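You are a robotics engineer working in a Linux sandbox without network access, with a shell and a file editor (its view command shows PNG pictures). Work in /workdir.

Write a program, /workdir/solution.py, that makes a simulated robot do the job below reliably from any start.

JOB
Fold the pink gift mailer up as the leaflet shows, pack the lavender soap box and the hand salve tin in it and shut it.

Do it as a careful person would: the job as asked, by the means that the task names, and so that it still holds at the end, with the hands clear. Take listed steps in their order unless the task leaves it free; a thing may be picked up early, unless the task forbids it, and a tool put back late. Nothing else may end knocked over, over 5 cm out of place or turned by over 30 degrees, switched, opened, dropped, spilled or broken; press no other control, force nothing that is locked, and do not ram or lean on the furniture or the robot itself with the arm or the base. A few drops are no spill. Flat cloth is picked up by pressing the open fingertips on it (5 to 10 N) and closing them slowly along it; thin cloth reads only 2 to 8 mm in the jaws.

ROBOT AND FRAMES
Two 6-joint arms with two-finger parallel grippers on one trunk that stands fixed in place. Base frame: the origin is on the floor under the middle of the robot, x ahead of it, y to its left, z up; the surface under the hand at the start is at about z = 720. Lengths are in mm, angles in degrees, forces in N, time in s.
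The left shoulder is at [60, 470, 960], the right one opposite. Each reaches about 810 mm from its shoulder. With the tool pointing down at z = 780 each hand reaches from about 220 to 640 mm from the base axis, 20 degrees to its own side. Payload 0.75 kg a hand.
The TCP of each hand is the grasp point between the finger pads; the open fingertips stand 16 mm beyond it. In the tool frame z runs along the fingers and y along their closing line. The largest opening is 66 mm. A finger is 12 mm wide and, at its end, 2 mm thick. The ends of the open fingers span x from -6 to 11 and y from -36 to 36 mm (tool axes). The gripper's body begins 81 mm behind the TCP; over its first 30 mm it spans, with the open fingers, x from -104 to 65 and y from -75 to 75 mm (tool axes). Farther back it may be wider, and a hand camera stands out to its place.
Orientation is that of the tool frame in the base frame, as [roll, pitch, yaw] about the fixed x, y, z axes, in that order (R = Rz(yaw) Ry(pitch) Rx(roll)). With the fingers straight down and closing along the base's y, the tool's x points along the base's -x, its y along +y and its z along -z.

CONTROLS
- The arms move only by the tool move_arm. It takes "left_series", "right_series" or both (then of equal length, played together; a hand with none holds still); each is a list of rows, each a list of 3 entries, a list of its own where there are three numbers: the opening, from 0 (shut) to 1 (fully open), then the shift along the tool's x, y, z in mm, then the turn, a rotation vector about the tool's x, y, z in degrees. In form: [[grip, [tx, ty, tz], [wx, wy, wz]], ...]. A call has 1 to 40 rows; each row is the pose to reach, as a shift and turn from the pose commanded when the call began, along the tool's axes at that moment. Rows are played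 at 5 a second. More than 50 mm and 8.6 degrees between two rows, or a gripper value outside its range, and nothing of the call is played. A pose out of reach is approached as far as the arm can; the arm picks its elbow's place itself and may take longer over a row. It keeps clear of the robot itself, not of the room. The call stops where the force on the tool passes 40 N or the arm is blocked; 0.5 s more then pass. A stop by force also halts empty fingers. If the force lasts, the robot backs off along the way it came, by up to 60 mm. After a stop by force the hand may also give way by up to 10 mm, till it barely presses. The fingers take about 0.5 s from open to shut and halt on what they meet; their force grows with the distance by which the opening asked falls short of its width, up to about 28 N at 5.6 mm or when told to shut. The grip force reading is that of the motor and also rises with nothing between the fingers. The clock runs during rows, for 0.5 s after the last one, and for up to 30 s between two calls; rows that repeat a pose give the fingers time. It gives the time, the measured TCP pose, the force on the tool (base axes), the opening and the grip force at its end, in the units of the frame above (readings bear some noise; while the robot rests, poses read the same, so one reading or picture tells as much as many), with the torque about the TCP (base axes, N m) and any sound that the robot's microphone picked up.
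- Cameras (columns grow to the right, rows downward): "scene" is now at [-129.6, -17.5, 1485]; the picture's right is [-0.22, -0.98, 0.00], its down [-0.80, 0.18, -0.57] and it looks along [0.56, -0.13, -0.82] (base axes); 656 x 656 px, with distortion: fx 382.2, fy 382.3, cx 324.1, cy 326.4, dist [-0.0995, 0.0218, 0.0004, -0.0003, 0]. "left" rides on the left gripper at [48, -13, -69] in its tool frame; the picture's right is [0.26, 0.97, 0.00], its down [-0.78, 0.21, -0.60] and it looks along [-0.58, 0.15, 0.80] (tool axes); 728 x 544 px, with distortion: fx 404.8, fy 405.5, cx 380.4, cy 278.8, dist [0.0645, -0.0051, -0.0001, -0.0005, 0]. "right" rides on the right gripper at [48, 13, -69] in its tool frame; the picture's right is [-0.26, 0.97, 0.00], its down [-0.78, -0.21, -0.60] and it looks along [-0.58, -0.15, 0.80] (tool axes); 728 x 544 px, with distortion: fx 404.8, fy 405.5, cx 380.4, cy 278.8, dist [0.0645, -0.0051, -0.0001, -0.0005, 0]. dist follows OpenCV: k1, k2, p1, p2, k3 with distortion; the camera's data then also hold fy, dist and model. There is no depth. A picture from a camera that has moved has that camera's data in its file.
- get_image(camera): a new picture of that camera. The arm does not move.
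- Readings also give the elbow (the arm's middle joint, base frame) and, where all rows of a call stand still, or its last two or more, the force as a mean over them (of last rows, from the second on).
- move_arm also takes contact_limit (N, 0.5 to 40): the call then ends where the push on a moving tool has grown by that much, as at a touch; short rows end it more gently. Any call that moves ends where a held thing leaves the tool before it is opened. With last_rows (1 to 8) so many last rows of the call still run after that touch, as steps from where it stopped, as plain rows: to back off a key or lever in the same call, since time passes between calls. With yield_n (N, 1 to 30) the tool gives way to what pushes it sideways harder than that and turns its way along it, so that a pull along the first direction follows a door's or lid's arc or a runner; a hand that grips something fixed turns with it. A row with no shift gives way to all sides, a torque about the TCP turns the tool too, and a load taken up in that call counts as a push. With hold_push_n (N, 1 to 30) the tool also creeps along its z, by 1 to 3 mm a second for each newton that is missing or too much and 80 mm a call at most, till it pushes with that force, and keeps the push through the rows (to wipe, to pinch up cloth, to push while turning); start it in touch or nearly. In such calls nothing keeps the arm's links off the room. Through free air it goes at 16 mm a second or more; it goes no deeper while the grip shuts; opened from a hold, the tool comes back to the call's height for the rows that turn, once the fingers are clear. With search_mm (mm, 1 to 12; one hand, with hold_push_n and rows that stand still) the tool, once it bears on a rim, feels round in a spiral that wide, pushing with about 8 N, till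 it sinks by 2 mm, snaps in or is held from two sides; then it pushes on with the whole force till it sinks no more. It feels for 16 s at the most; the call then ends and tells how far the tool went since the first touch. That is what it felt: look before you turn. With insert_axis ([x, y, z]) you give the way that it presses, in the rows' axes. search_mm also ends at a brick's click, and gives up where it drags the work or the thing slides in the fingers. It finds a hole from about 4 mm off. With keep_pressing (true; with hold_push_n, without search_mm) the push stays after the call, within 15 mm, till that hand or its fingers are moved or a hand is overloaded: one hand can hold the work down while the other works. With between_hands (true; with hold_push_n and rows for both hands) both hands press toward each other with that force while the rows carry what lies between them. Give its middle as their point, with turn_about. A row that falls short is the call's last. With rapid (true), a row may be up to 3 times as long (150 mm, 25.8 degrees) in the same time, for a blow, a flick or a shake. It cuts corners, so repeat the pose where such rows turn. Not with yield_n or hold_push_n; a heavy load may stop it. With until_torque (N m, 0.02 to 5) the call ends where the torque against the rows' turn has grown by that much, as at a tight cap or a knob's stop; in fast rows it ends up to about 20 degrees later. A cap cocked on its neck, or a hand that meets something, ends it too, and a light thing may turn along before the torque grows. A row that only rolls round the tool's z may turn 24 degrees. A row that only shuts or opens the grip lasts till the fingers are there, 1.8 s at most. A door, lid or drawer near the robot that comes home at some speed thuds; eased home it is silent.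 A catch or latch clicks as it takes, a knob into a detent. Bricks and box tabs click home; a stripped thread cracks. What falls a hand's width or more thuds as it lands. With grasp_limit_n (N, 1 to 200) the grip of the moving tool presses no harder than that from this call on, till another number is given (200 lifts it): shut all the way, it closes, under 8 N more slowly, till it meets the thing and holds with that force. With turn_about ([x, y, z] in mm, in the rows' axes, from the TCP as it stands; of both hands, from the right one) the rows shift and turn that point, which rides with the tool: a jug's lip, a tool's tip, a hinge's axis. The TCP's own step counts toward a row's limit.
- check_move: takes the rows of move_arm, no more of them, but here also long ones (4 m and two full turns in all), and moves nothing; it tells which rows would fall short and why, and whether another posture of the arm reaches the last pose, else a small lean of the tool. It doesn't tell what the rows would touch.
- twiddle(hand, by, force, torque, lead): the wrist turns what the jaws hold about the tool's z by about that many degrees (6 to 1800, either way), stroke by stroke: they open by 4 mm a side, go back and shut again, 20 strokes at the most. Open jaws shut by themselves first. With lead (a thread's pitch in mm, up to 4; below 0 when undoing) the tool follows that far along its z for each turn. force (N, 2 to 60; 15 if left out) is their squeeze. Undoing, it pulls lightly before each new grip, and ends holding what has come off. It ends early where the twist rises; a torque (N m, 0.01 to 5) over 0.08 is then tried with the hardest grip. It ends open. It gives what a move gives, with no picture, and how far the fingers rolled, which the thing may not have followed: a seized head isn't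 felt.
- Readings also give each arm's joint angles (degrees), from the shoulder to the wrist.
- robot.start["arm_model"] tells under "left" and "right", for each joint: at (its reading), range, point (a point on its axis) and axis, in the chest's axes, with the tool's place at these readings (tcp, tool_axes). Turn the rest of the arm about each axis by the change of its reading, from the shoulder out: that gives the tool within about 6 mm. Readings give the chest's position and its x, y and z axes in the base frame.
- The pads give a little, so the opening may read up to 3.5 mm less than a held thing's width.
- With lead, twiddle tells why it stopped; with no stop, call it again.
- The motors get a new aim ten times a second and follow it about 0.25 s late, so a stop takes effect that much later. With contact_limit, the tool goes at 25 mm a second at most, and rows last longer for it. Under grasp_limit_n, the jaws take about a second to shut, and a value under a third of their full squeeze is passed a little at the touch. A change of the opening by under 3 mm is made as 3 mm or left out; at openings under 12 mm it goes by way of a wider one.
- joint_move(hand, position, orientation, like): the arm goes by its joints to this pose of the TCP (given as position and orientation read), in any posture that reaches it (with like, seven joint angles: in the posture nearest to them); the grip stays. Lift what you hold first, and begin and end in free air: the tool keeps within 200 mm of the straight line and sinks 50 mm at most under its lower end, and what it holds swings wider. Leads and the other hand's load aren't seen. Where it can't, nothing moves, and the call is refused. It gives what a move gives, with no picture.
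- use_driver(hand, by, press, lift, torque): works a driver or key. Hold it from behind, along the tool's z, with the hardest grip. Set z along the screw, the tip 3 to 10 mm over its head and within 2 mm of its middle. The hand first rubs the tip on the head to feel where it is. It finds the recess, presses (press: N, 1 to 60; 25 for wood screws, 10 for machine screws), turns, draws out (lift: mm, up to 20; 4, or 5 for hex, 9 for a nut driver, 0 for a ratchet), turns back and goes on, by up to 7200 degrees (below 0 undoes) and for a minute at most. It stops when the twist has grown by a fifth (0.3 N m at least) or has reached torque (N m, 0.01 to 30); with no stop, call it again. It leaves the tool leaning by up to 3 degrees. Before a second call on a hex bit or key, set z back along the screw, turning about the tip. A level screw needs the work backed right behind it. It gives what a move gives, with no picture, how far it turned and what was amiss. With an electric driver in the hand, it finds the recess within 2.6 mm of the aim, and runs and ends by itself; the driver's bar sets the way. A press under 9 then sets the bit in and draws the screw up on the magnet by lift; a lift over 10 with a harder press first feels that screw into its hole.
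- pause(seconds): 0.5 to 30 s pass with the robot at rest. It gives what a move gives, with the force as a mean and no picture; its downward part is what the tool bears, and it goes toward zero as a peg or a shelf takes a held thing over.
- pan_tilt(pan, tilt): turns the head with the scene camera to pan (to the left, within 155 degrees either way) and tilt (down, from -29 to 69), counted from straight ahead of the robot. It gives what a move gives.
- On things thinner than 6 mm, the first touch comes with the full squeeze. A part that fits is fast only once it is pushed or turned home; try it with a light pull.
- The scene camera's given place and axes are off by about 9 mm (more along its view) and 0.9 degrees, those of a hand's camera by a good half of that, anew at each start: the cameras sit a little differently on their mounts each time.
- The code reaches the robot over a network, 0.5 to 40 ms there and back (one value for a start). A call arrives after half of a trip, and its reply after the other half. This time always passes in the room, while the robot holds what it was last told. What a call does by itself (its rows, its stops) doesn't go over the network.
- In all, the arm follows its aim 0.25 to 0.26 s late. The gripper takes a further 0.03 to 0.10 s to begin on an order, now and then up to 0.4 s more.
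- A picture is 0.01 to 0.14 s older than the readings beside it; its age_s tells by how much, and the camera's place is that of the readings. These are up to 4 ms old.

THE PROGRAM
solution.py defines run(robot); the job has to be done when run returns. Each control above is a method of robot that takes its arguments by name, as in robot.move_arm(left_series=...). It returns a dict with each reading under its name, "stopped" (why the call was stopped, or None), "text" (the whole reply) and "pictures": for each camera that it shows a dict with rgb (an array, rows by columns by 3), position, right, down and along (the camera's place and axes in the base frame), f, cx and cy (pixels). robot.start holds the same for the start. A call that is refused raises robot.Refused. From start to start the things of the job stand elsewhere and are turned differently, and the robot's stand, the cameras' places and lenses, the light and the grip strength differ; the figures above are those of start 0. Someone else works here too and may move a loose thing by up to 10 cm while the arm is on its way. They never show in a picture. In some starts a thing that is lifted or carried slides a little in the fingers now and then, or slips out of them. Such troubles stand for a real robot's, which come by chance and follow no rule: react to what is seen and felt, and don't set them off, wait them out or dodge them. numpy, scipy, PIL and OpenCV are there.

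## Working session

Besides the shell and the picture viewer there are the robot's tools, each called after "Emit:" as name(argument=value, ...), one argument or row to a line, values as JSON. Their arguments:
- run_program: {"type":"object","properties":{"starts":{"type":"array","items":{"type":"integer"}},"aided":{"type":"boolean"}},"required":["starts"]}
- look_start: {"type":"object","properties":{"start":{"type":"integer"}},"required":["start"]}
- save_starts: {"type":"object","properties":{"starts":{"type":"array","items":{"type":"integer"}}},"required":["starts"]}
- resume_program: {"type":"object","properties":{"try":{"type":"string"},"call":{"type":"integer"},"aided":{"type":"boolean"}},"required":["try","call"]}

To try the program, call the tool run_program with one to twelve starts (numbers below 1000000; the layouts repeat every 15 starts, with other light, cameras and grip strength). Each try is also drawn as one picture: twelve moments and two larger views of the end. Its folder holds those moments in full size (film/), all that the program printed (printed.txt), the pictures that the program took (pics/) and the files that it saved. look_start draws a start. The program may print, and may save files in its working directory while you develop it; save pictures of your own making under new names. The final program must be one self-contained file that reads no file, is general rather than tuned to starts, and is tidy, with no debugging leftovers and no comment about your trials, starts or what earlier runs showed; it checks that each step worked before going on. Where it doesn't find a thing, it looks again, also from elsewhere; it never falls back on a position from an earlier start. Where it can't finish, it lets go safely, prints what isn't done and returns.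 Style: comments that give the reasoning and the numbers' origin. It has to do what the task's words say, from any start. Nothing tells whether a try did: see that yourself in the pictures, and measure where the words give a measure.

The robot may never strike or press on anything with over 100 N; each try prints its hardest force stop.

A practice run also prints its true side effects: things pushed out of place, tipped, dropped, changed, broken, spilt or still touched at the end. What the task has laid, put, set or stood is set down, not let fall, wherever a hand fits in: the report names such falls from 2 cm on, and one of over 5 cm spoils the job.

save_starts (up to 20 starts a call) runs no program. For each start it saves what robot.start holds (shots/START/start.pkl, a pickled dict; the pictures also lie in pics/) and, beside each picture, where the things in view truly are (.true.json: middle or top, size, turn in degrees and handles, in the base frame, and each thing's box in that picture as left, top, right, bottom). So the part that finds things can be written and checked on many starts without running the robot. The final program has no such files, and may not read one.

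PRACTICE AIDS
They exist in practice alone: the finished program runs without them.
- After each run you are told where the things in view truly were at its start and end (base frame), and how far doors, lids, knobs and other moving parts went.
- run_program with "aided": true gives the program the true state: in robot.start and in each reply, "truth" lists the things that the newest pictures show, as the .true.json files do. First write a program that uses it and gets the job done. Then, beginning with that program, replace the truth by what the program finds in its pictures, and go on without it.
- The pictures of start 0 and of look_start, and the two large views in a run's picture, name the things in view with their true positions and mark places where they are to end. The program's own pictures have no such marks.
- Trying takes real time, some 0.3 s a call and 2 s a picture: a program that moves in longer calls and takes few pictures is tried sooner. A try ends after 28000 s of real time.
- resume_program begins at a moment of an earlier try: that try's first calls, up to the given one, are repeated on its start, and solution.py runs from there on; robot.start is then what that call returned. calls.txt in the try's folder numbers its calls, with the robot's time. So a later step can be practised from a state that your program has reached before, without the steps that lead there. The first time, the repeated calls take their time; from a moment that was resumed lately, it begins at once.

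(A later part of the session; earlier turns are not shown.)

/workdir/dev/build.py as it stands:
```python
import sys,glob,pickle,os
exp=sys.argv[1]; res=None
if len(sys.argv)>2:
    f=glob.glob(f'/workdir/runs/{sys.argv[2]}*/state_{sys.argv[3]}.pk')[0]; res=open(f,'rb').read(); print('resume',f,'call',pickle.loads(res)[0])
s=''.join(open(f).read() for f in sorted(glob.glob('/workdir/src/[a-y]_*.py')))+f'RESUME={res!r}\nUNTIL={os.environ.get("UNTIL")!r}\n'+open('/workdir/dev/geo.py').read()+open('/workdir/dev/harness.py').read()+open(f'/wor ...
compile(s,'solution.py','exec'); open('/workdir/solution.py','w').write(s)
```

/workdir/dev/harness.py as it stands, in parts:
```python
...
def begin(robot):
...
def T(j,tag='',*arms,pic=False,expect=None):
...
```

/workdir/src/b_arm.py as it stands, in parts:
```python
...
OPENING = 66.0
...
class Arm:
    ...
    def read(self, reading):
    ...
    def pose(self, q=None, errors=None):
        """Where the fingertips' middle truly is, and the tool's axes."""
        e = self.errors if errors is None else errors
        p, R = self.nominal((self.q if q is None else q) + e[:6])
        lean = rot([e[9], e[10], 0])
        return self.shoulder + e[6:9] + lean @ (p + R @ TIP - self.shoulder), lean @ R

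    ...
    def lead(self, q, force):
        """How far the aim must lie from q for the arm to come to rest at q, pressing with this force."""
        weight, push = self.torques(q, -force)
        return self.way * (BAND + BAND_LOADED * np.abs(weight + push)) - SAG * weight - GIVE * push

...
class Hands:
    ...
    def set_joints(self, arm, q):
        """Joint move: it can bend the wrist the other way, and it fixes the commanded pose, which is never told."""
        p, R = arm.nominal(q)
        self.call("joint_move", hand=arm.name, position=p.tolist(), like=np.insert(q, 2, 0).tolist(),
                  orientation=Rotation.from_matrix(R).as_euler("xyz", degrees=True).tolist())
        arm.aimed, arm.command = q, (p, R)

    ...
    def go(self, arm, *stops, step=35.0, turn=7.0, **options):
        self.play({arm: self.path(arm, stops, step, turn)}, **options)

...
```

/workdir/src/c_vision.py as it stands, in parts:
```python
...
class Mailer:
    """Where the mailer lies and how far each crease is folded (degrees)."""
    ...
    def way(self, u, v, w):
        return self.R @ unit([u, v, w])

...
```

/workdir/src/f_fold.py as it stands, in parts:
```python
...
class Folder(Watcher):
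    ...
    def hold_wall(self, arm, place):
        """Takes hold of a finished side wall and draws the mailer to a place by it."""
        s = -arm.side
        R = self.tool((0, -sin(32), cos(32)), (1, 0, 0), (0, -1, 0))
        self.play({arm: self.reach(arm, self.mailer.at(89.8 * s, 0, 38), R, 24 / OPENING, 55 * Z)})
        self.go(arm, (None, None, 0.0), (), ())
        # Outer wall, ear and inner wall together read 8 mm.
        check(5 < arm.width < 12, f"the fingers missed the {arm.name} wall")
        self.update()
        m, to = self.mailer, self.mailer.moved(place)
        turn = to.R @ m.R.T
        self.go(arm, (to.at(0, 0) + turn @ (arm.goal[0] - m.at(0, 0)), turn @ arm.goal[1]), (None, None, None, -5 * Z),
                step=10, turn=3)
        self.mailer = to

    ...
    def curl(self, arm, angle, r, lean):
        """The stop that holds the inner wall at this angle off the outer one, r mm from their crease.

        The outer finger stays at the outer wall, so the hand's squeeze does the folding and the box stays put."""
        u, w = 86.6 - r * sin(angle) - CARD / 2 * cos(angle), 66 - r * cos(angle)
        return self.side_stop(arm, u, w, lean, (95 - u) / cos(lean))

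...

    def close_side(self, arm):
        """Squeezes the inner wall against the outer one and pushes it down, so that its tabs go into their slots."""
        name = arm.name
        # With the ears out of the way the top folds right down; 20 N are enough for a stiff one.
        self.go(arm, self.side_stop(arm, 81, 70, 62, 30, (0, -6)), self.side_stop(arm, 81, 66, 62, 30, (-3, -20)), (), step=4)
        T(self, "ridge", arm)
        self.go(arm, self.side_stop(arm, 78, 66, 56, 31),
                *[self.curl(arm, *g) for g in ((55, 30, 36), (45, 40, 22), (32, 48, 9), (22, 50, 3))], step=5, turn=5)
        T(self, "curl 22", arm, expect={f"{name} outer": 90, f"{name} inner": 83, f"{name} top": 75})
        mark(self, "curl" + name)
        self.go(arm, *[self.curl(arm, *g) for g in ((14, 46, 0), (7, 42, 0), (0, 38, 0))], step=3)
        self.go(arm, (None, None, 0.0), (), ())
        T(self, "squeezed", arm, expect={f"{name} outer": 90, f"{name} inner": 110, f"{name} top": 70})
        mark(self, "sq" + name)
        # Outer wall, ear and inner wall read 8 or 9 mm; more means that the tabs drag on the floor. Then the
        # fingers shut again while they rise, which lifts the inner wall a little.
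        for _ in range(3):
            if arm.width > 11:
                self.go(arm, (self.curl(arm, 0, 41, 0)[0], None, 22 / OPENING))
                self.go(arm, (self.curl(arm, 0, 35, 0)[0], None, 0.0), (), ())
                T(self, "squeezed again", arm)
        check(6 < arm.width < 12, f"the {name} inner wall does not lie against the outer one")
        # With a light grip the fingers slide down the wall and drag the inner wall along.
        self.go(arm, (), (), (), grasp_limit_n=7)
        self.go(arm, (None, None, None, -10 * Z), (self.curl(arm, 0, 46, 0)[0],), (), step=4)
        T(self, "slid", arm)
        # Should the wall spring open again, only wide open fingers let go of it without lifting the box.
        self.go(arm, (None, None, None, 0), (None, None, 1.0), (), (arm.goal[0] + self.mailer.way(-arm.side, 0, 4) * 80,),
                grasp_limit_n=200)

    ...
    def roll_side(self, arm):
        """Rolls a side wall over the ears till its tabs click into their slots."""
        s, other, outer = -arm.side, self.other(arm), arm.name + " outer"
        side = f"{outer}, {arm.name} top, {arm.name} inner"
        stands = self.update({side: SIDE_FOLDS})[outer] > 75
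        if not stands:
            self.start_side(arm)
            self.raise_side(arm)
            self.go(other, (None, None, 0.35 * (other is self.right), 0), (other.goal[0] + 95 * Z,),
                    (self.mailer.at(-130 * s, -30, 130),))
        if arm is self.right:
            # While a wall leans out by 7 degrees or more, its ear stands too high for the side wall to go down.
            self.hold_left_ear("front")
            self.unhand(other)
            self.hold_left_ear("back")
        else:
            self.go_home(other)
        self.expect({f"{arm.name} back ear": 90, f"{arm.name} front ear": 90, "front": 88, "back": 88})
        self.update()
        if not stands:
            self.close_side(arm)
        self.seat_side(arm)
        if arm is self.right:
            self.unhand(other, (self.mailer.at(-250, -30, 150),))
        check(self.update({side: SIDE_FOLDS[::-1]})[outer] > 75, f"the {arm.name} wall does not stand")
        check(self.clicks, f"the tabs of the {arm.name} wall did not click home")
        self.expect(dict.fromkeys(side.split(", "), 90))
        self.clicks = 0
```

```bash
cd /workdir && sed -n '/MARK rwing/,/MARK lwing/p' runs/098_start25/log.txt | cut -c1-210; echo; for d in runs/09[58]_start*; do echo -n "$(basename $d | sed 's/_start/-/') "; grep -E "\] (ridge|curl 22|squeezed|slid|seated):" $d/log.txt | head -5 | sed -E 's/^\[[0-9]+\] ([a-z]+)( 22)?:/\1/; s/\| off.*\| r miss/m/; s/ f[+-].*//; s/ rail.*//; s/ F \[[^]]*\]//; s/ (l|r)(fe|be)=[-0-9]+//g' | tr '\n' ';' | cut -c1-260; echo; done
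```

```text
MARK rwing call 328 t 706.5
   see [390.7 -13.7 -89.6] 0.88 {'back': 89} err [ 0.6 -0.4 -0.3]
[332] pinched: B=90 | off [-0.4 0.4] 0.3 | r miss [-3 1 1] F [ 3 -4 0] w 2 f+/tuck:-1 f-/tuck:-0
   see [391.2 -13.8 -89.5] 0.92 {'back': 89} err [ 0.1 -0.5 -0.3]
[336] left wing squeezed: lid=0 tuck=8 lW=27 | off [ 16.7 -20.1] 2.6 tilt 9 z 731.0 | l miss [-11 11 -1] F [-5 -2 2] w 0
RETRY 339 the fingers missed the left wing [('fold_wing', 1562), ('check', 57)]
[339] failed: F=92 B=88 lid=-2 tuck=0 lW=13 | off [ 18.3 -33.5] 12.2
MARK fail1 call 339 t 741.4
   see [358.3 -32.1 -77.4] 0.82 {'back': 91} err [ 0.4  0.2 -0.1]
   see [357.6 -30.8 -77.2] 0.79 {'back': 91} err [-0.3  0.5  0.1]
   see [387.2 -19.3 -90.2] 0.85 {'back': 92} err [-0.1 -0.2  0.1]
[358] pinched: F=90 B=90 lid=2 tuck=-1 | off [-0.7 -1. ] 0.1 | r miss [-3 1 -1] F [ 2 -2 0] w 2 f+/tuck:-0 f-/tuck:-0
   see [386.7 -18.9 -90.2] 0.87 {'back': 93} err [ 0.5 -0.3 -0.2]
[362] left wing squeezed: B=91 lid=0 tuck=-0 lW=172 | off [-0.5 -0.6] 0.4 | l miss [-4 2 0] F [-6 -5 3] w 7 f+/lid:-0 f+/left wing:1 f-/left wing:-0
   see [385.9 -18.7 -90.4] 0.90 {'back': 92, 'left wing': 92} err [-0.4 -0.3 -0.3]
[366] DONE the left wing: lW=90 | off [-0.3 0.4] 0.3
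MARK lwing call 366 t 795.2

095-1 ridge rT=71 rI=21 m [ 1 -0 -1] w 33;curl F=91 rO=89 rT=92 rI=67 m [-0 1 1] w 27;squeezed rO=90 rT=71 rI=109 m [ 0 -2 -1] w 8;slid rT=76 rI=104 m [ 2 -2 -2] w 9;seated rT=80 rI=99 m [ 1 -0 -1] w 0;

095-2 
095-4 ridge F=91 rO=88 rT=98 rI=24 m [ 0 -3 -8] w 33;curl rO=90 rI=56 m [0 4 3] w 28;squeezed rT=77 rI=104 lO=1 m [ 2 0 -0] w 8;slid rT=81 rI=100 m [ 3 -1 -3] w 9;seated rT=87 rI=92 m [ 1 -1 -1] w 0;

095-5 ridge rO=88 rT=98 rI=22 m [ 0 -3 -7] w 32;curl rO=90 rI=56 m [-2 0 2] w 30;squeezed rT=81 rI=100 m [ 1 -1 0] w 8;slid m [ 2 -2 -3] w 9;seated rT=85 rI=95 m [ 2 -2 -1] w 0;

095-6 ridge rO=88 rT=79 rI=14 m [ 1 -2 0] w 32;curl F=91 rT=92 rI=63 m [-0 2 2] w 30;squeezed rO=90 rT=76 rI=104 lO=1 m [1 0 0] w 8;slid rT=80 rI=100 m [ 2 -1 -4] w 9;seated rT=85 rI=94 m [ 2 -0 -0] w 0;

095-7 ridge rO=87 rT=91 rI=28 m [ 2 -2 -6] w 32;curl rO=90 rT=99 rI=56 m [-0 2 3] w 28;squeezed rT=72 rI=108 lO=2 m [ 3 -1 1] w 9;slid rT=81 rI=100 m [ 4 -2 -2] w 9;seated rI=98 m [ 1 -1 -0] w 0;

098-2 ridge F=91 rO=87 rT=93 rI=27 m [ 0 -4 -6] w 32;curl rO=90 rT=99 rI=56 m [-1 1 2] w 30;squeezed B=91 rT=67 rI=113 m [ 2 -0 -1] w 8;slid rT=80 rI=100 m [ 2 -1 -3] w 9;seated rI=99 m [ 0 -1 -0] w 0;

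098-23 ridge rO=88 rT=78 rI=15 m [ 2 -1 -1] w 33;curl F=91 B=86 rT=96 rI=61 m [1 1 1] w 27;squeezed rO=90 rT=69 rI=111 m [ 1 -1 -3] w 8;slid rT=79 rI=101 m [ 2 -2 -3] w 9;seated rT=81 rI=98 m [ 1 0 -1] w 0;

098-24 ridge rO=89 rT=75 rI=17 m [-1 -4 -1] w 34;curl F=91 rT=90 rI=68 m [0 4 3] w 27;squeezed rT=70 rI=110 m [ 2 -1 -1] w 8;slid rT=80 rI=100 m [ 2 -1 -3] w 9;seated rT=81 rI=98 m [ 2 -0 -0] w 0;

098-25 ridge rO=89 rT=76 rI=17 m [-0 -3 -1] w 34;curl F=91 rT=92 rI=66 m [1 1 1] w 27;squeezed rO=90 rT=70 rI=110 lO=2 m [ 0 -1 -1] w 8;slid rT=80 rI=100 m [ 2 -3 -2] w 9;seated m [-0 -2 0] w 0;

098-26 ridge rO=88 rT=98 rI=22 m [-0 -4 -7] w 33;curl rO=90 rI=57 m [-1 2 3] w 28;squeezed rT=67 rI=113 m [ 1 -1 1] w 8;slid rT=80 rI=100 m [ 2 -2 -2] w 9;seated rT=83 rI=97 m [ 0 -0 0] w 0;

098-27 ridge rO=88 rT=98 rI=22 m [ 1 -3 -6] w 32;curl rO=90 rT=99 rI=58 m [1 4 3] w 27;squeezed rT=77 rI=104 lO=2 m [2 1 1] w 8;slid rT=82 rI=99 m [ 3 -1 -4] w 9;seated rT=86 rI=93 m [ 1 0 -1] w 0;

098-28 ridge rO=88 rT=98 rI=22 m [ 1 -2 -7] w 32;curl rO=90 rI=57 m [-1 1 2] w 28;squeezed rT=77 rI=103 lO=1 m [ 1 -1 -0] w 8;slid F=89 rT=81 rI=99 m [ 1 -3 -2] w 9;seated rT=88 rI=91 m [-0 -2 -1] w 0;

098-29 ridge rO=88 rT=79 rI=13 m [ 1 -3 -1] w 33;curl F=91 B=91 rT=98 rI=58 m [-2 0 1] w 29;squeezed rO=90 rT=70 rI=110 lO=2 m [ 1 -1 1] w 8;slid lO=1 m [ 2 -3 -3] w 9;seated F=90 B=92 rO=51 rT=50 rI=69 m [ 1 0 -1] w 0;
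```

```bash
cd /workdir && python3 - <<'EOF'
s=open('src/f_fold.py').read()
a=s.index('''        self.go(arm, (None, None, 0.0), (), ())
        T(self, "squeezed", arm'''); b=s.index('        # Should the wall spring open again')
s=s[:a]+'''        self.clicks = 0
        # Once let go, a wall whose tabs are out comes back worse creased, so the fingers stay till the tabs click.
        for k, squeeze in enumerate((7, 10, 13, 13)):
            if k:
                # The fingers shut again while they rise, which lifts the tabs off the floor.
                self.go(arm, (None, None, 22 / OPENING, 0), (self.curl(arm, 0, 41, 0)[0],), grasp_limit_n=200)
            self.go(arm, (self.curl(arm, 0, 35 if k else 38, 0)[0], None, 0.0), (), ())
            T(self, "squeezed", arm, expect={f"{name} outer": 90, f"{name} inner": 110, f"{name} top": 70})
            # Outer wall, ear and inner wall read 8 or 9 mm; more means that the tabs drag on the floor.
            if arm.width < 11:
                self.stroke_down(arm, squeeze)
            if self.clicks:
                break
'''+s[b:]
a=s.index('    def close_side')
s=s[:a]+'''    def stroke_down(self, arm, squeeze):
        """With a light grip the fingers slide down the wall, and drag the inner wall along."""
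        self.go(arm, (), (), (), grasp_limit_n=squeeze)
        # If the squeeze has lifted the box, the first stroke only sets it down. The second also goes 4 mm toward
        # the back, which keeps the fingers off the front wall.
        for depth, back in (46, 0), (54, 4):
            tip = self.curl(arm, 0, depth, 0)[0] + self.mailer.way(0, 1, 0) * back
            self.go(arm, (None, None, None, -1.4 * squeeze * Z), (tip,), (), step=4)
            T(self, f"slid {self.clicks}", arm)
            if self.clicks:
                return

'''+s[a:]
open('src/f_fold.py','w').write(s)
EOF
grep -h "squeezed:" runs/09[58]_start*/log.txt | grep -v wing | grep -o "tilt [0-9]*" | sort | uniq -c | tr '\n' ' '; UNTIL=left python3 dev/build.py e40 098_start29 lears
```

```text
      3 tilt 0      12 tilt 1       5 tilt 2       2 tilt 3 resume /workdir/runs/098_start29/state_lears.pk call 164
```

Emit:
resume_program(
  try="runs/098_start29",
  call=164,
  aided=true,
)

```text
start 29: the program ran to its end; ended at 600 s after 103 calls; force stops 0; side effects: none; picture: runs/099_start29/film.png
truly, at the start (base frame, mm): pink gift mailer middle [345.0, -11.0, 721.0], turned -117.0 degrees; lavender soap box middle [314.0, -383.0, 733.0], turned -86.0 degrees; pink gift mailer inside top [349.0, -12.0, 723.0], turned -117.0 degrees; hand salve tin middle [407.0, -383.0, 732.0], turned -90.0 degrees; pink gift mailer front wall middle [265.0, 31.0, 721.0], turned to 0.0 degrees (shut 90.0, open 0.0); pink gift mailer right outer wall middle [288.0, -122.0, 721.0], turned to -0.0 degrees (shut 90.0, open 0.0); pink gift mailer right wall top middle [272.0, -153.0, 721.0], turned to 0.0 degrees (shut 90.0, open 0.0); pink gift mailer back wall middle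 [426.0, -52.0, 721.0], turned to -0.0 degrees (shut 90.0, open 0.0); pink gift mailer right back ear middle [371.0, -155.0, 721.0], turned to 0.0 degrees (shut 90.0, open 0.0); pink gift mailer right inner wall middle [256.0, -183.0, 721.0], turned to 0.0 degrees (shut 90.0, open 0.0); pink gift mailer left front ear middle [319.0, 134.0, 721.0], turned to -0.0 degrees (shut 90.0, open 0.0); pink gift mailer left outer wall middle [402.0, 101.0, 721.0], turned to -0.0 degrees (shut 90.0, open 0.0); bamboo gift tray middle [359.0, -383.0, 725.0], turned -90.0 degrees; pink gift mailer left back ear middle [478.0, 52.0, 721.0], turned to 0.0 degrees (shut 90.0, open 0.0); pink gift mailer left wall top middle [418.0, 132.0, 721.0], turned to 0.0 degrees (shut 90.0, open 0.0); pink gift mailer lid middle [505.0, -93.0, 721.0], turned to -0.0 degrees (shut 90.0, open 0.0)
truly, at the end (base frame, mm): pink gift mailer middle [410.0, 9.0, 721.0], turned -91.0 degrees; lavender soap box middle [314.0, -383.0, 733.0], turned -86.0 degrees; pink gift mailer inside top [414.0, 9.0, 723.0], turned -91.0 degrees; hand salve tin middle [407.0, -383.0, 732.0], turned -90.0 degrees; bamboo gift tray middle [359.0, -383.0, 725.0], turned -90.0 degrees; pink gift mailer left lid wing middle [473.0, 113.0, 843.0], turned to 0.0 degrees (shut 90.0, open 0.0); pink gift mailer left wall top middle [412.0, 99.0, 785.0], turned to 87.3 degrees (shut 90.0, open 0.0); pink gift mailer right lid wing middle [469.0, -98.0, 843.0], turned to 0.0 degrees (shut 90.0, open 0.0); pink gift mailer left front ear middle [379.0, 99.0, 752.0], turned to 89.5 degrees (shut 90.0, open 0.0); pink gift mailer left outer wall middle [412.0, 102.0, 753.0], turned to 89.6 degrees (shut 90.0, open 0.0); pink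 gift mailer right wall top middle [409.0, -81.0, 785.0], turned to 83.7 degrees (shut 90.0, open 0.0); pink gift mailer left inner wall middle [412.0, 95.0, 754.0], turned to 92.1 degrees (shut 90.0, open 0.0); pink gift mailer left back ear middle [445.0, 98.0, 752.0], turned to 89.5 degrees (shut 90.0, open 0.0); pink gift mailer right outer wall middle [409.0, -85.0, 753.0], turned to 89.6 degrees (shut 90.0, open 0.0); pink gift mailer right inner wall middle [409.0, -78.0, 754.0], turned to 95.6 degrees (shut 90.0, open 0.0); pink gift mailer right back ear middle [442.0, -82.0, 752.0], turned to 89.5 degrees (shut 90.0, open 0.0)
truly, parts that move: pink gift mailer front wall turns from 90 (shut) to 0 (open) degrees: 0 at the start, 0 to 150.7 on the way, 90 at the end; pink gift mailer right outer wall turns from 90 (shut) to 0 (open) degrees: -0 at the start, -0 to 90.4 on the way, 89.6 at the end; pink gift mailer right wall top turns from 90 (shut) to 0 (open) degrees: 0 at the start, -0.4 to 97.3 on the way, 83.7 at the end; pink gift mailer back wall turns from 90 (shut) to 0 (open) degrees: -0 at the start, -0 to 142.2 on the way, 89.3 at the end; pink gift mailer right back ear turns from 90 (shut) to 0 (open) degrees: 0 at the start, -45.9 to 155.8 on the way, 89.5 at the end; pink gift mailer right inner wall turns from 90 (shut) to 0 (open) degrees: 0 at the start, 0 to 106.7 on the way, 95.6 at the end; pink gift mailer left front ear turns from 90 (shut) to 0 (open) degrees: -0 at the start, -36.9 to 164.6 on the way, 89.5 at the end; pink gift mailer left outer wall turns from 90 (shut) to 0 (open) degrees: -0 at the start, -3.8 to 89.9 on the way, 89.6 at the end
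```

```bash
cd /workdir; grep -E "ridge|curl|squeezed|slid|seated|heard|RETRY|DONE" runs/099_start29/log.txt | grep -v MARK | cut -c1-200
```

```text
[204] ridge: rO=88 rT=78 rI=15 | off [ 0.4 -0.5] 0.2 | r miss [ 1 -2 -1] F [ 9 -5 26] w 33 f-/right front ear:0 f-/right outer:1 f+/right inner:-1
[205] curl 22: F=91 lfe=85 lbe=72 rT=97 rI=60 | off [ 0.4 -0. ] 0.3 | r miss [0 2 2] F [ 3 -0 3] w 27 f-/right front ear:-3 f-/right outer:-1 f+/right inner:0
[209] squeezed: lfe=84 rO=90 rT=74 rI=106 lO=2 | off [ 2.7 -2.5] -0.3 tilt 2 z 725.0 | r miss [ 1 -1 1] F [-3 0 1] w 8 f-/right back ear:1 f-/right front ear:-6 f-/right outer:-2 f-/right top:-1
   MSG 211 heard: click, click
[211] slid 2: lfe=82 lbe=71 rT=81 rI=100 lO=1 | off [ 2.7 -3.7] -0.6 | r miss [ 2 -1 -2] F [ 2 -2 10] w 9 f-/right front ear:-4 f-/right outer:-1 f+/right inner:0
[214] seated: rT=84 rI=96 | off [ 2.8 -3.7] -0.6 | r miss [ 1 -1 -1] F [-0 2 14] w 0 f+/right outer:0 f-/right outer:-0 f+/right top:-0 f-/right top:-1 f+/right inner:-0 f-/right inner:-1
[220] DONE the right wall: lfe=84 | off [-0.5 -0.3] -0.0
[252] ridge: lT=98 lI=24 | off [-0.3 -0.8] 0.1 | l miss [ 0 -4 -7] F [-6 -2 22] w 33 f+/left outer:0 f-/left top:1 f-/left inner:0
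[253] curl 22: lO=90 lI=59 | off [3.2 4.2] -0.1 | l miss [1 1 1] F [-2 -0 1] w 28 f-/left inner:-0
[257] squeezed: lT=73 lI=108 | off [0.4 3.2] -0.5 | l miss [-1 -1 0] F [ 3 1 -1] w 8 f-/left back ear:1 f-/left top:-1 f-/left inner:-2
   MSG 259 heard: click, click
[259] slid 2: lT=81 lI=99 | off [0.2 2.3] -0.3 | l miss [-1 -1 -1] F [-1 -2 10] w 9 f-/left top:0 f-/left inner:-1
[262] seated: lT=87 lI=93 | off [0.7 3.1] -0.3 | l miss [-1 -1 -0] F [-0 2 15] w 0 f+/left outer:0 f-/left outer:1 f+/left top:-0 f-/left top:0 f+/left inner:0 f-/left inner:0
[267] DONE the left wall: lI=92 | off [-0.4 -0.7] 0.1
```

```bash
cd /workdir; sed -n '211,214p' runs/098_start29/calls.txt | cut -c1-160; cat > dev/e54.py <<'EOF'
def run(robot):
    j=begin(robot); j.robot.n=212; arm=j.right
    j.mailer=Mailer(407.,16.5,-90.5,j.mailer.folds|{'front':88,'back':90,'right outer':90,'right top':70,'right inner':110,'right back ear':90,'right front ear':90})
    for a in j.arms:
        a.read(robot.start); a.grip=0.0; a.goal=a.pose(); a.push=np.zeros(3)
    for a in j.arms: j.set_joints(a,a.q+a.lead(a.q,np.zeros(3)))
    j.go(j.left,(None,None,None,-6*Z)); T(j,'resumed',arm); j.clicks=0
    tip=j.curl(arm,0,54,0)[0]+j.mailer.way(0,1,0)*4
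    j.go(arm,(None,None,None,-9.8*Z),(tip,),(),step=4); T(j,f'second stroke {j.clicks}',arm)
    for squeeze in 10,13:
        j.clicks=0
        j.go(arm,(None,None,22/OPENING,0),(j.curl(arm,0,41,0)[0],),grasp_limit_n=200); T(j,'opened',arm)
        j.go(arm,(j.curl(arm,0,35,0)[0],None,0.0),(),()); T(j,'squeezed',arm)
        j.stroke_down(arm,squeeze)
    j.go(arm, (None, None, None, 0), (None, None, 1.0), (), (arm.goal[0] + j.mailer.way(-arm.side, 0, 4) * 80,), grasp_limit_n=200); T(j,'left it',arm)
EOF
python3 dev/build.py e54 098_start29 lears
```

```text
211 470.4 s move_arm
212 472.5 s move_arm
213 475.0 s move_arm
214 478.5 s move_arm
resume /workdir/runs/098_start29/state_lears.pk call 164
```

Emit:
resume_program(
  try="runs/098_start29",
  call=212,
  aided=true,
)

```text
start 29: the program ran to its end; ended at 495 s after 15 calls; force stops 0; side effects: gift mailer left back ear is still touched; picture: runs/100_start29/film.png
truly, at the start (base frame, mm): pink gift mailer middle [345.0, -11.0, 721.0], turned -117.0 degrees; lavender soap box middle [314.0, -383.0, 733.0], turned -86.0 degrees; pink gift mailer inside top [349.0, -12.0, 723.0], turned -117.0 degrees; hand salve tin middle [407.0, -383.0, 732.0], turned -90.0 degrees; pink gift mailer front wall middle [265.0, 31.0, 721.0], turned to 0.0 degrees (shut 90.0, open 0.0); pink gift mailer right outer wall middle [288.0, -122.0, 721.0], turned to -0.0 degrees (shut 90.0, open 0.0); pink gift mailer right wall top middle [272.0, -153.0, 721.0], turned to 0.0 degrees (shut 90.0, open 0.0); pink gift mailer back wall middle [426.0, -52.0, 721.0], turned to -0.0 degrees (shut 90.0, open 0.0); pink gift mailer right back ear middle [371.0, -155.0, 721.0], turned to 0.0 degrees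 (shut 90.0, open 0.0); pink gift mailer right inner wall middle [256.0, -183.0, 721.0], turned to 0.0 degrees (shut 90.0, open 0.0); pink gift mailer left front ear middle [319.0, 134.0, 721.0], turned to -0.0 degrees (shut 90.0, open 0.0); pink gift mailer left outer wall middle [402.0, 101.0, 721.0], turned to -0.0 degrees (shut 90.0, open 0.0); bamboo gift tray middle [359.0, -383.0, 725.0], turned -90.0 degrees; pink gift mailer left back ear middle [478.0, 52.0, 721.0], turned to 0.0 degrees (shut 90.0, open 0.0); pink gift mailer left wall top middle [418.0, 132.0, 721.0], turned to 0.0 degrees (shut 90.0, open 0.0); pink gift mailer lid middle [505.0, -93.0, 721.0], turned to -0.0 degrees (shut 90.0, open 0.0)
truly, at the end (base frame, mm): pink gift mailer middle [410.0, 7.0, 722.0], turned -86.0 degrees; lavender soap box middle [314.0, -383.0, 733.0], turned -86.0 degrees; pink gift mailer inside top [414.0, 8.0, 723.0], turned -86.0 degrees; hand salve tin middle [407.0, -383.0, 732.0], turned -90.0 degrees; pink gift mailer left back ear middle [438.0, 110.0, 751.0], turned to 66.1 degrees (shut 90.0, open 0.0); pink gift mailer right inner wall middle [417.0, -93.0, 784.0], turned to 65.0 degrees (shut 90.0, open 0.0); pink gift mailer left outer wall middle [402.0, 132.0, 722.0], turned to 0.4 degrees (shut 90.0, open 0.0); pink gift mailer right lid wing middle [474.0, -94.0, 843.0], turned to 0.0 degrees (shut 90.0, open 0.0); pink gift mailer right wall top middle [419.0, -124.0, 775.0], turned to 51.7 degrees (shut 90.0, open 0.0); pink gift mailer left wall top middle [400.0, 167.0, 722.0], turned to 0.8 degrees (shut 90.0, open 0.0); pink gift mailer right outer wall middle [418.0, -105.0, 747.0], turned to 51.1 degrees (shut 90.0, open 0.0); pink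 gift mailer left lid wing middle [460.0, 117.0, 843.0], turned to 0.0 degrees (shut 90.0, open 0.0); pink gift mailer left inner wall middle [397.0, 201.0, 723.0], turned to 0.4 degrees (shut 90.0, open 0.0); pink gift mailer back wall middle [468.0, 11.0, 753.0], turned to 91.3 degrees (shut 90.0, open 0.0); pink gift mailer lid middle [467.0, 12.0, 842.0], turned to -0.2 degrees (shut 90.0, open 0.0); pink gift mailer front wall middle [351.0, 4.0, 753.0], turned to 89.6 degrees (shut 90.0, open 0.0)
truly, parts that move: pink gift mailer front wall turns from 90 (shut) to 0 (open) degrees: 0 at the start, 0 to 92.3 on the way, 89.6 at the end; pink gift mailer right outer wall turns from 90 (shut) to 0 (open) degrees: -0 at the start, -0 to 90.5 on the way, 51.1 at the end; pink gift mailer right wall top turns from 90 (shut) to 0 (open) degrees: 0 at the start, -1 to 97.7 on the way, 51.7 at the end; pink gift mailer back wall turns from 90 (shut) to 0 (open) degrees: -0 at the start, -0 to 91.3 on the way, 91.3 at the end; pink gift mailer right back ear turns from 90 (shut) to 0 (open) degrees: 0 at the start, 0 to 98.7 on the way, 87.8 at the end; pink gift mailer right inner wall turns from 90 (shut) to 0 (open) degrees: 0 at the start, 0 to 111.5 on the way, 65 at the end; pink gift mailer left front ear turns from 90 (shut) to 0 (open) degrees: -0 at the start, -0 to 90.7 on the way, 83.9 at the end; pink gift mailer left outer wall turns from 90 (shut) to 0 (open) degrees: -0 at the start, -0 to 2.9 on the way, 0.4 at the end
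```

```bash
cd /workdir && cat runs/100_start29/log.txt | cut -c1-220
```

```text
[215] resumed: rfe=90 rbe=90 lfe=84 lbe=70 rO=90 rT=70 rI=110 | off [ 3. -2.8] 0.9 | r miss [ 0 0 -0] F [-4 2 -2] w 9 f-/right outer:-1 f+/right inner:0
[216] second stroke 0: B=91 | off [ 2.8 -3.9] 0.9 | r miss [ 2 -6 -3] F [ 3 -4 11] w 9 f-/right outer:-1 f+/right inner:1
[217] opened: lbe=69 rO=89 rT=71 rI=97 lO=2 | off [ 5. -2.5] 1.8 tilt 2 z 725.0 | r miss [-0 -1 0] F [-4 2 -3] w 22
[218] squeezed: rO=90 rT=69 rI=111 | off [ 3.7 -3.2] 1.2 tilt 3 z 726.0 | r miss [ 2 -2 -4] F [-4 3 -2] w 8 f-/right back ear:1 f-/right outer:-2 f-/right top:-1 f+/right inner:1
[220] slid 0: lO=1 | off [ 2.7 -6.2] -0.0 | r miss [ 2 -7 -5] F [ 4 -3 13] w 9 f-/right outer:-1 f+/right inner:1
[221] slid 0: lfe=85 lbe=70 | off [ 2.1 -5.9] 0.2 | r miss [ 2 -7 -6] F [ 4 -6 14] w 9 cube/front:-0 f-/right outer:-0 f+/right inner:0
[222] opened: lfe=84 lbe=67 rO=89 rT=71 rI=95 | off [ 5.7 -1.1] 3.0 tilt 1 z 724.0 | r miss [-1 -1 -0] F [-4 2 -2] w 22 f-/right outer:-1 f-/right top:-1
[223] squeezed: lbe=69 rO=90 rT=68 rI=112 lO=2 | off [ 2.4 -1.8] 1.6 tilt 2 z 725.0 | r miss [ 1 -4 -4] F [-3 1 -5] w 8 f-/right outer:-2 f-/right top:-1 f+/right inner:0
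[225] slid 0: rT=70 rI=110 | off [ 1.7 -5.1] 0.6 | r miss [ 1 -7 -7] F [ 3 -3 17] w 9 f-/right outer:-0 f+/right inner:0
[226] slid 0: | off [ 1.7 -5.1] 0.6 | r miss [ 1 -9 -8] F [ 5 -5 17] w 9 cube/front:0 f-/right outer:-0 f+/right inner:0
[227] left it: rfe=86 rbe=88 lbe=66 rO=51 rT=52 rI=65 lO=0 | off [6. 1.2] 4.6 | r miss [ 1 -0 1] F [-3 1 -2] w 66
```

```bash
cd /workdir && wc -l src/* && cat dev/build.py && cat dev/harness.py && cat dev/e40.py && cat dev/e54.py
```

```text
   59 src/a_geom.py
  318 src/b_arm.py
  380 src/c_vision.py
   57 src/d_calib.py
   97 src/e_job.py
  493 src/f_fold.py
  278 src/g_pack.py
   44 src/h_run.py
 1726 total
import sys,glob,pickle,os
exp=sys.argv[1]; res=None
if len(sys.argv)>2:
    f=glob.glob(f'/workdir/runs/{sys.argv[2]}*/state_{sys.argv[3]}.pk')[0]; res=open(f,'rb').read(); print('resume',f,'call',pickle.loads(res)[0])
s=''.join(open(f).read() for f in sorted(glob.glob('/workdir/src/[a-y]_*.py')))+f'RESUME={res!r}\nUNTIL={os.environ.get("UNTIL")!r}\n'+open('/workdir/dev/geo.py').read()+open('/workdir/dev/harness.py').read()+open(f'/workdir/dev/{exp}.py').read()
compile(s,'solution.py','exec'); open('/workdir/solution.py','w').write(s)
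import pickle, time, sys
np.set_printoptions(precision=1, suppress=True, linewidth=220)
class Spy:
    def __init__(s, robot, n=0):
        s.r=robot; s.start=robot.start; s.Refused=robot.Refused; s.n=n; s.truth={}; s.job=None
    def __getattr__(s, name):
        f=getattr(s.r,name)
        def call(**kw):
            r=f(**kw); s.n+=1
            for t in r.get('truth') or []: s.truth[t['name'].replace('pink gift mailer ','')]=dict(t,n=s.n)
            if name!='move_arm' and 'heard' in r['text']: print('   MSG',s.n,name,[l for l in r['text'].split('\n') if 'heard' in l])
            if name=='move_arm':
                for l in r['text'].split('\n'):
                    if not l.startswith(('time','left_','right_','chest','head','left joints','right joints')): print('   MSG',s.n,l[:200])
            if name=='get_image' and s.job is not None and not DRY:
                c=kw['camera']; j=s.job; arm=getattr(j,c) if c!='scene' else None
                pickle.dump(dict(pic=r['pictures'][c],cam=c,pose=arm.camera() if arm else getattr(j,'scene_pose',None),truth=r.get('truth'),hands=[(*a.pose(),a.width) for a in j.arms],mailer=(lambda m:(m.x,m.y,m.yaw,dict(m.folds)))(j.mailer) if getattr(j,'mailer',None) else None),open(f'p{s.n:03d}_{c}.pkl','wb'))
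                cv2.imwrite(f'p{s.n:03d}_{c}.png',r['pictures'][c]['rgb'][...,::-1])
            return r
        return call
def dump(o):
    if isinstance(o,Mailer): return ('M',o.x,o.y,o.yaw,o.folds)
    return o
def mark(j,name):
    st={k:dump(v) for k,v in j.__dict__.items() if k not in('robot','arms','left','right','reply')}
    pickle.dump((j.robot.n,st,[a.__dict__ for a in j.arms]),open(f'state_{name}.pk','wb')); print('MARK',name,'call',j.robot.n,'t',j.reply.get('time'))
def begin(robot):
    if not RESUME:
        j=Packer(Spy(robot))
    else:
        n,st,arms=pickle.loads(RESUME); j=Packer.__new__(Packer); j.robot=Spy(robot,n); j.arms=(Arm.__new__(Arm),Arm.__new__(Arm)); j.left,j.right=j.arms
        for a,d in zip(j.arms,arms): a.push=np.zeros(3); a.bearing=np.zeros(3); a.__dict__.update(d); a.log=[]; a.home=vec(330,300*a.side,930)
        for k,v in st.items(): setattr(j,k,Mailer(*v[1:]) if isinstance(v,tuple) and len(v) and isinstance(v[0],str) and v[0]=='M' else v)
        j.reply=robot.start; j.clicks=getattr(j,'clicks',0)
    j.robot.job=j; JOB.append(j)
    return j
SHORT={'front wall':'F','back wall':'B','lid':'lid','tuck flap':'tuck','right front ear':'rfe','right back ear':'rbe','left front ear':'lfe','left back ear':'lbe','right outer wall':'rO','right wall top':'rT','right inner wall':'rI','left outer wall':'lO','left wall top':'lT','left inner wall':'lI','right lid wing':'rW','left lid wing':'lW'}
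def mine(k): return k.replace(' wall top',' top').replace(' wall','').replace(' flap','').replace('lid wing','wing')
def true_mailer(j):
    """the truth, carried into the calibrated frame"""
    t=j.robot.truth; P=[];Q=[]; old=getattr(j,'tfolds',{}); j.tfolds=old=old|{mine(k):t[k]['now'] for k in SHORT if k in t}
    if 'pink gift mailer' not in t: return j.mailer
    b=t['pink gift mailer']
    for k in('right back ear','left back ear','right lid wing','left lid wing','right front ear','left front ear'):
        w='front wall' if 'front' in k else 'back wall'
        if k in t and w in t and t[k]['n']>t[w]['n'] and not b['tilt'] and abs(old.get('lid',0))<2 and t[w]['now']>40:
            a=rot(-b['yaw']*Z)@t[k]['axis']; a=a*np.sign(a[2]); t[w]=dict(t[w],now=np.degrees(np.arctan2(a[2],a[1]*(-1 if 'front' in k else 1)))); old[mine(w)]=t[w]['now']
    n=t['pink gift mailer']['n']; m0=Mailer(0,0,0,old)
    for k in SHORT:
        if k in t and t[k]['n']==n and mine(k) in('front','back','right outer','left outer'):
            P.append(m0.on(mine(k),*PANELS[mine(k)][1],1.35)[:2]); Q.append(t[k]['pivot'][:2])
    b=t['pink gift mailer']; P=np.array(P+[(0,0)]); Q=np.array(Q+[b['centre'][:2]])
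    f=least_squares(lambda x:np.r_[(P@rot(x[2]*Z)[:2,:2].T+x[:2]-Q).ravel(),x[2]-b['yaw']],[*b['centre'][:2],b['yaw']]).x
    if not hasattr(j,'toff'):
        if j.scene_pose is None: return j.mailer
        j.toff=vec(j.mailer.x,j.mailer.y,j.mailer.yaw)-f
    return Mailer(*(f+j.toff),old)
LAST={}; JOB=[]; SHOTS=[]; DRY=False
def T(j,tag='',*arms,pic=False,expect=None):
    t=j.robot.truth; b=t.get('pink gift mailer'); n=j.robot.n; M=j.mailer
    if M is None: return
    m=true_mailer(j) if b else (M.folded(expect) if expect else M)
    if DRY and not hasattr(j,'toff'): j.toff=np.zeros(3)
    s=f"[{n}] {tag}: "+' '.join(f"{v}={t[k]['now']:.0f}" for k,v in SHORT.items() if k in t and abs(t[k]['now']-LAST.get(k,0))>.9); LAST.update({k:t[k]['now'] for k in SHORT if k in t and abs(t[k]['now']-LAST.get(k,0))>.9})
    if b: s+=f" | off {(M.R.T@(m.at(0,0)-M.at(0,0)))[:2]} {m.yaw-M.yaw:.1f}"+(f" tilt {b['tilt']} z {b['centre'][2]}" if b['tilt'] or b['centre'][2]>722 else '')
    H=[(*a.pose(),a.width) for a in j.arms]
    for a in arms:
        i=j.arms.index(a)
        if DRY: s+=f" | {a.name[0]} q {a.q.round().astype(int)} "+' '.join(clash(m,*H[i],1.0,H[1-i])); continue
        s+=f" | {a.name[0]} miss {(M.R.T@(a.pose()[0]-a.goal[0])).round()} F {(M.R.T@a.force).round()} w {a.width:.0f} ".replace('. ',' ').replace('.]',']')+' '.join(clash(m,*H[i],1.0,H[1-i]))
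    print(' '.join(s.split()))
    if pic:
        im=np.vstack([draw(m,H,e,330,.8) for e in ((0.01,-1,.05),(1,.3,.7))]); cv2.putText(im,f'{n} {tag}',(3,15),0,.5,(0,0,0)); SHOTS.append(im)
        S=SHOTS[-10:]; S=S+[S[0]*0]*(-len(S)%5 if len(S)>5 else 0); cv2.imwrite('views.png',np.vstack([np.hstack(S[i:i+5]) for i in range(0,len(S),5)]))

def D(*a):
    if not a[0].startswith('   press') or abs(float(a[0].split()[3]))>3: print(*a)
def V(j,fitted):
    if not j.robot.truth.get('pink gift mailer'): return ''
    keep=j.mailer; j.mailer=fitted; m=true_mailer(j); j.mailer=keep
    return f'err {fitted.place-m.place}'
def F(j,e):
    import traceback; print('RETRY',j.robot.n,e,[(x.name,x.lineno) for x in traceback.extract_tb(e.__traceback__)][1:]); T(j,'failed')
    j.fails=getattr(j,'fails',0)+1; mark(j,f'fail{j.fails}')
    if DRY or j.fails>MAXFAIL: raise Stop(str(e))
class Stop(Exception): pass
MAXFAIL=3
_print=print
def print(*a,**k):
    if DRY: return _print(*a,**k)
    with open('log.txt','a') as f: _print(*a,**k,file=f)
    if str(a[0]).startswith(('RETRY','GAVE','STOP')): _print(*a[:3])

def run(robot):
    j=begin(robot); names='cal back front rears lears right left soap tin rwing lwing shut'.split()
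    try:
        for k,(name,*step) in enumerate(steps_of(j)):
            if k<getattr(j,'done',0): continue
            if RESUME and getattr(j,'fails',0) and not hasattr(j,'resumed'): j.resumed=1; j.fails=0; j.withdraw()
            t=attempt(j,*step)
            if t: print('GAVE UP',name,t); return
            j.done=k+1; T(j,'DONE '+name); mark(j,names[k])
            if names[k]==UNTIL: return
        j.go_home(*j.arms)
    except Stop as e: print('STOP',e)
def run(robot):
    j=begin(robot); j.robot.n=212; arm=j.right
    j.mailer=Mailer(407.,16.5,-90.5,j.mailer.folds|{'front':88,'back':90,'right outer':90,'right top':70,'right inner':110,'right back ear':90,'right front ear':90})
    for a in j.arms:
        a.read(robot.start); a.grip=0.0; a.goal=a.pose(); a.push=np.zeros(3)
    for a in j.arms: j.set_joints(a,a.q+a.lead(a.q,np.zeros(3)))
    j.go(j.left,(None,None,None,-6*Z)); T(j,'resumed',arm); j.clicks=0
    tip=j.curl(arm,0,54,0)[0]+j.mailer.way(0,1,0)*4
    j.go(arm,(None,None,None,-9.8*Z),(tip,),(),step=4); T(j,f'second stroke {j.clicks}',arm)
    for squeeze in 10,13:
        j.clicks=0
        j.go(arm,(None,None,22/OPENING,0),(j.curl(arm,0,41,0)[0],),grasp_limit_n=200); T(j,'opened',arm)
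        j.go(arm,(j.curl(arm,0,35,0)[0],None,0.0),(),()); T(j,'squeezed',arm)
        j.stroke_down(arm,squeeze)
    j.go(arm, (None, None, None, 0), (None, None, 1.0), (), (arm.goal[0] + j.mailer.way(-arm.side, 0, 4) * 80,), grasp_limit_n=200); T(j,'left it',arm)
```

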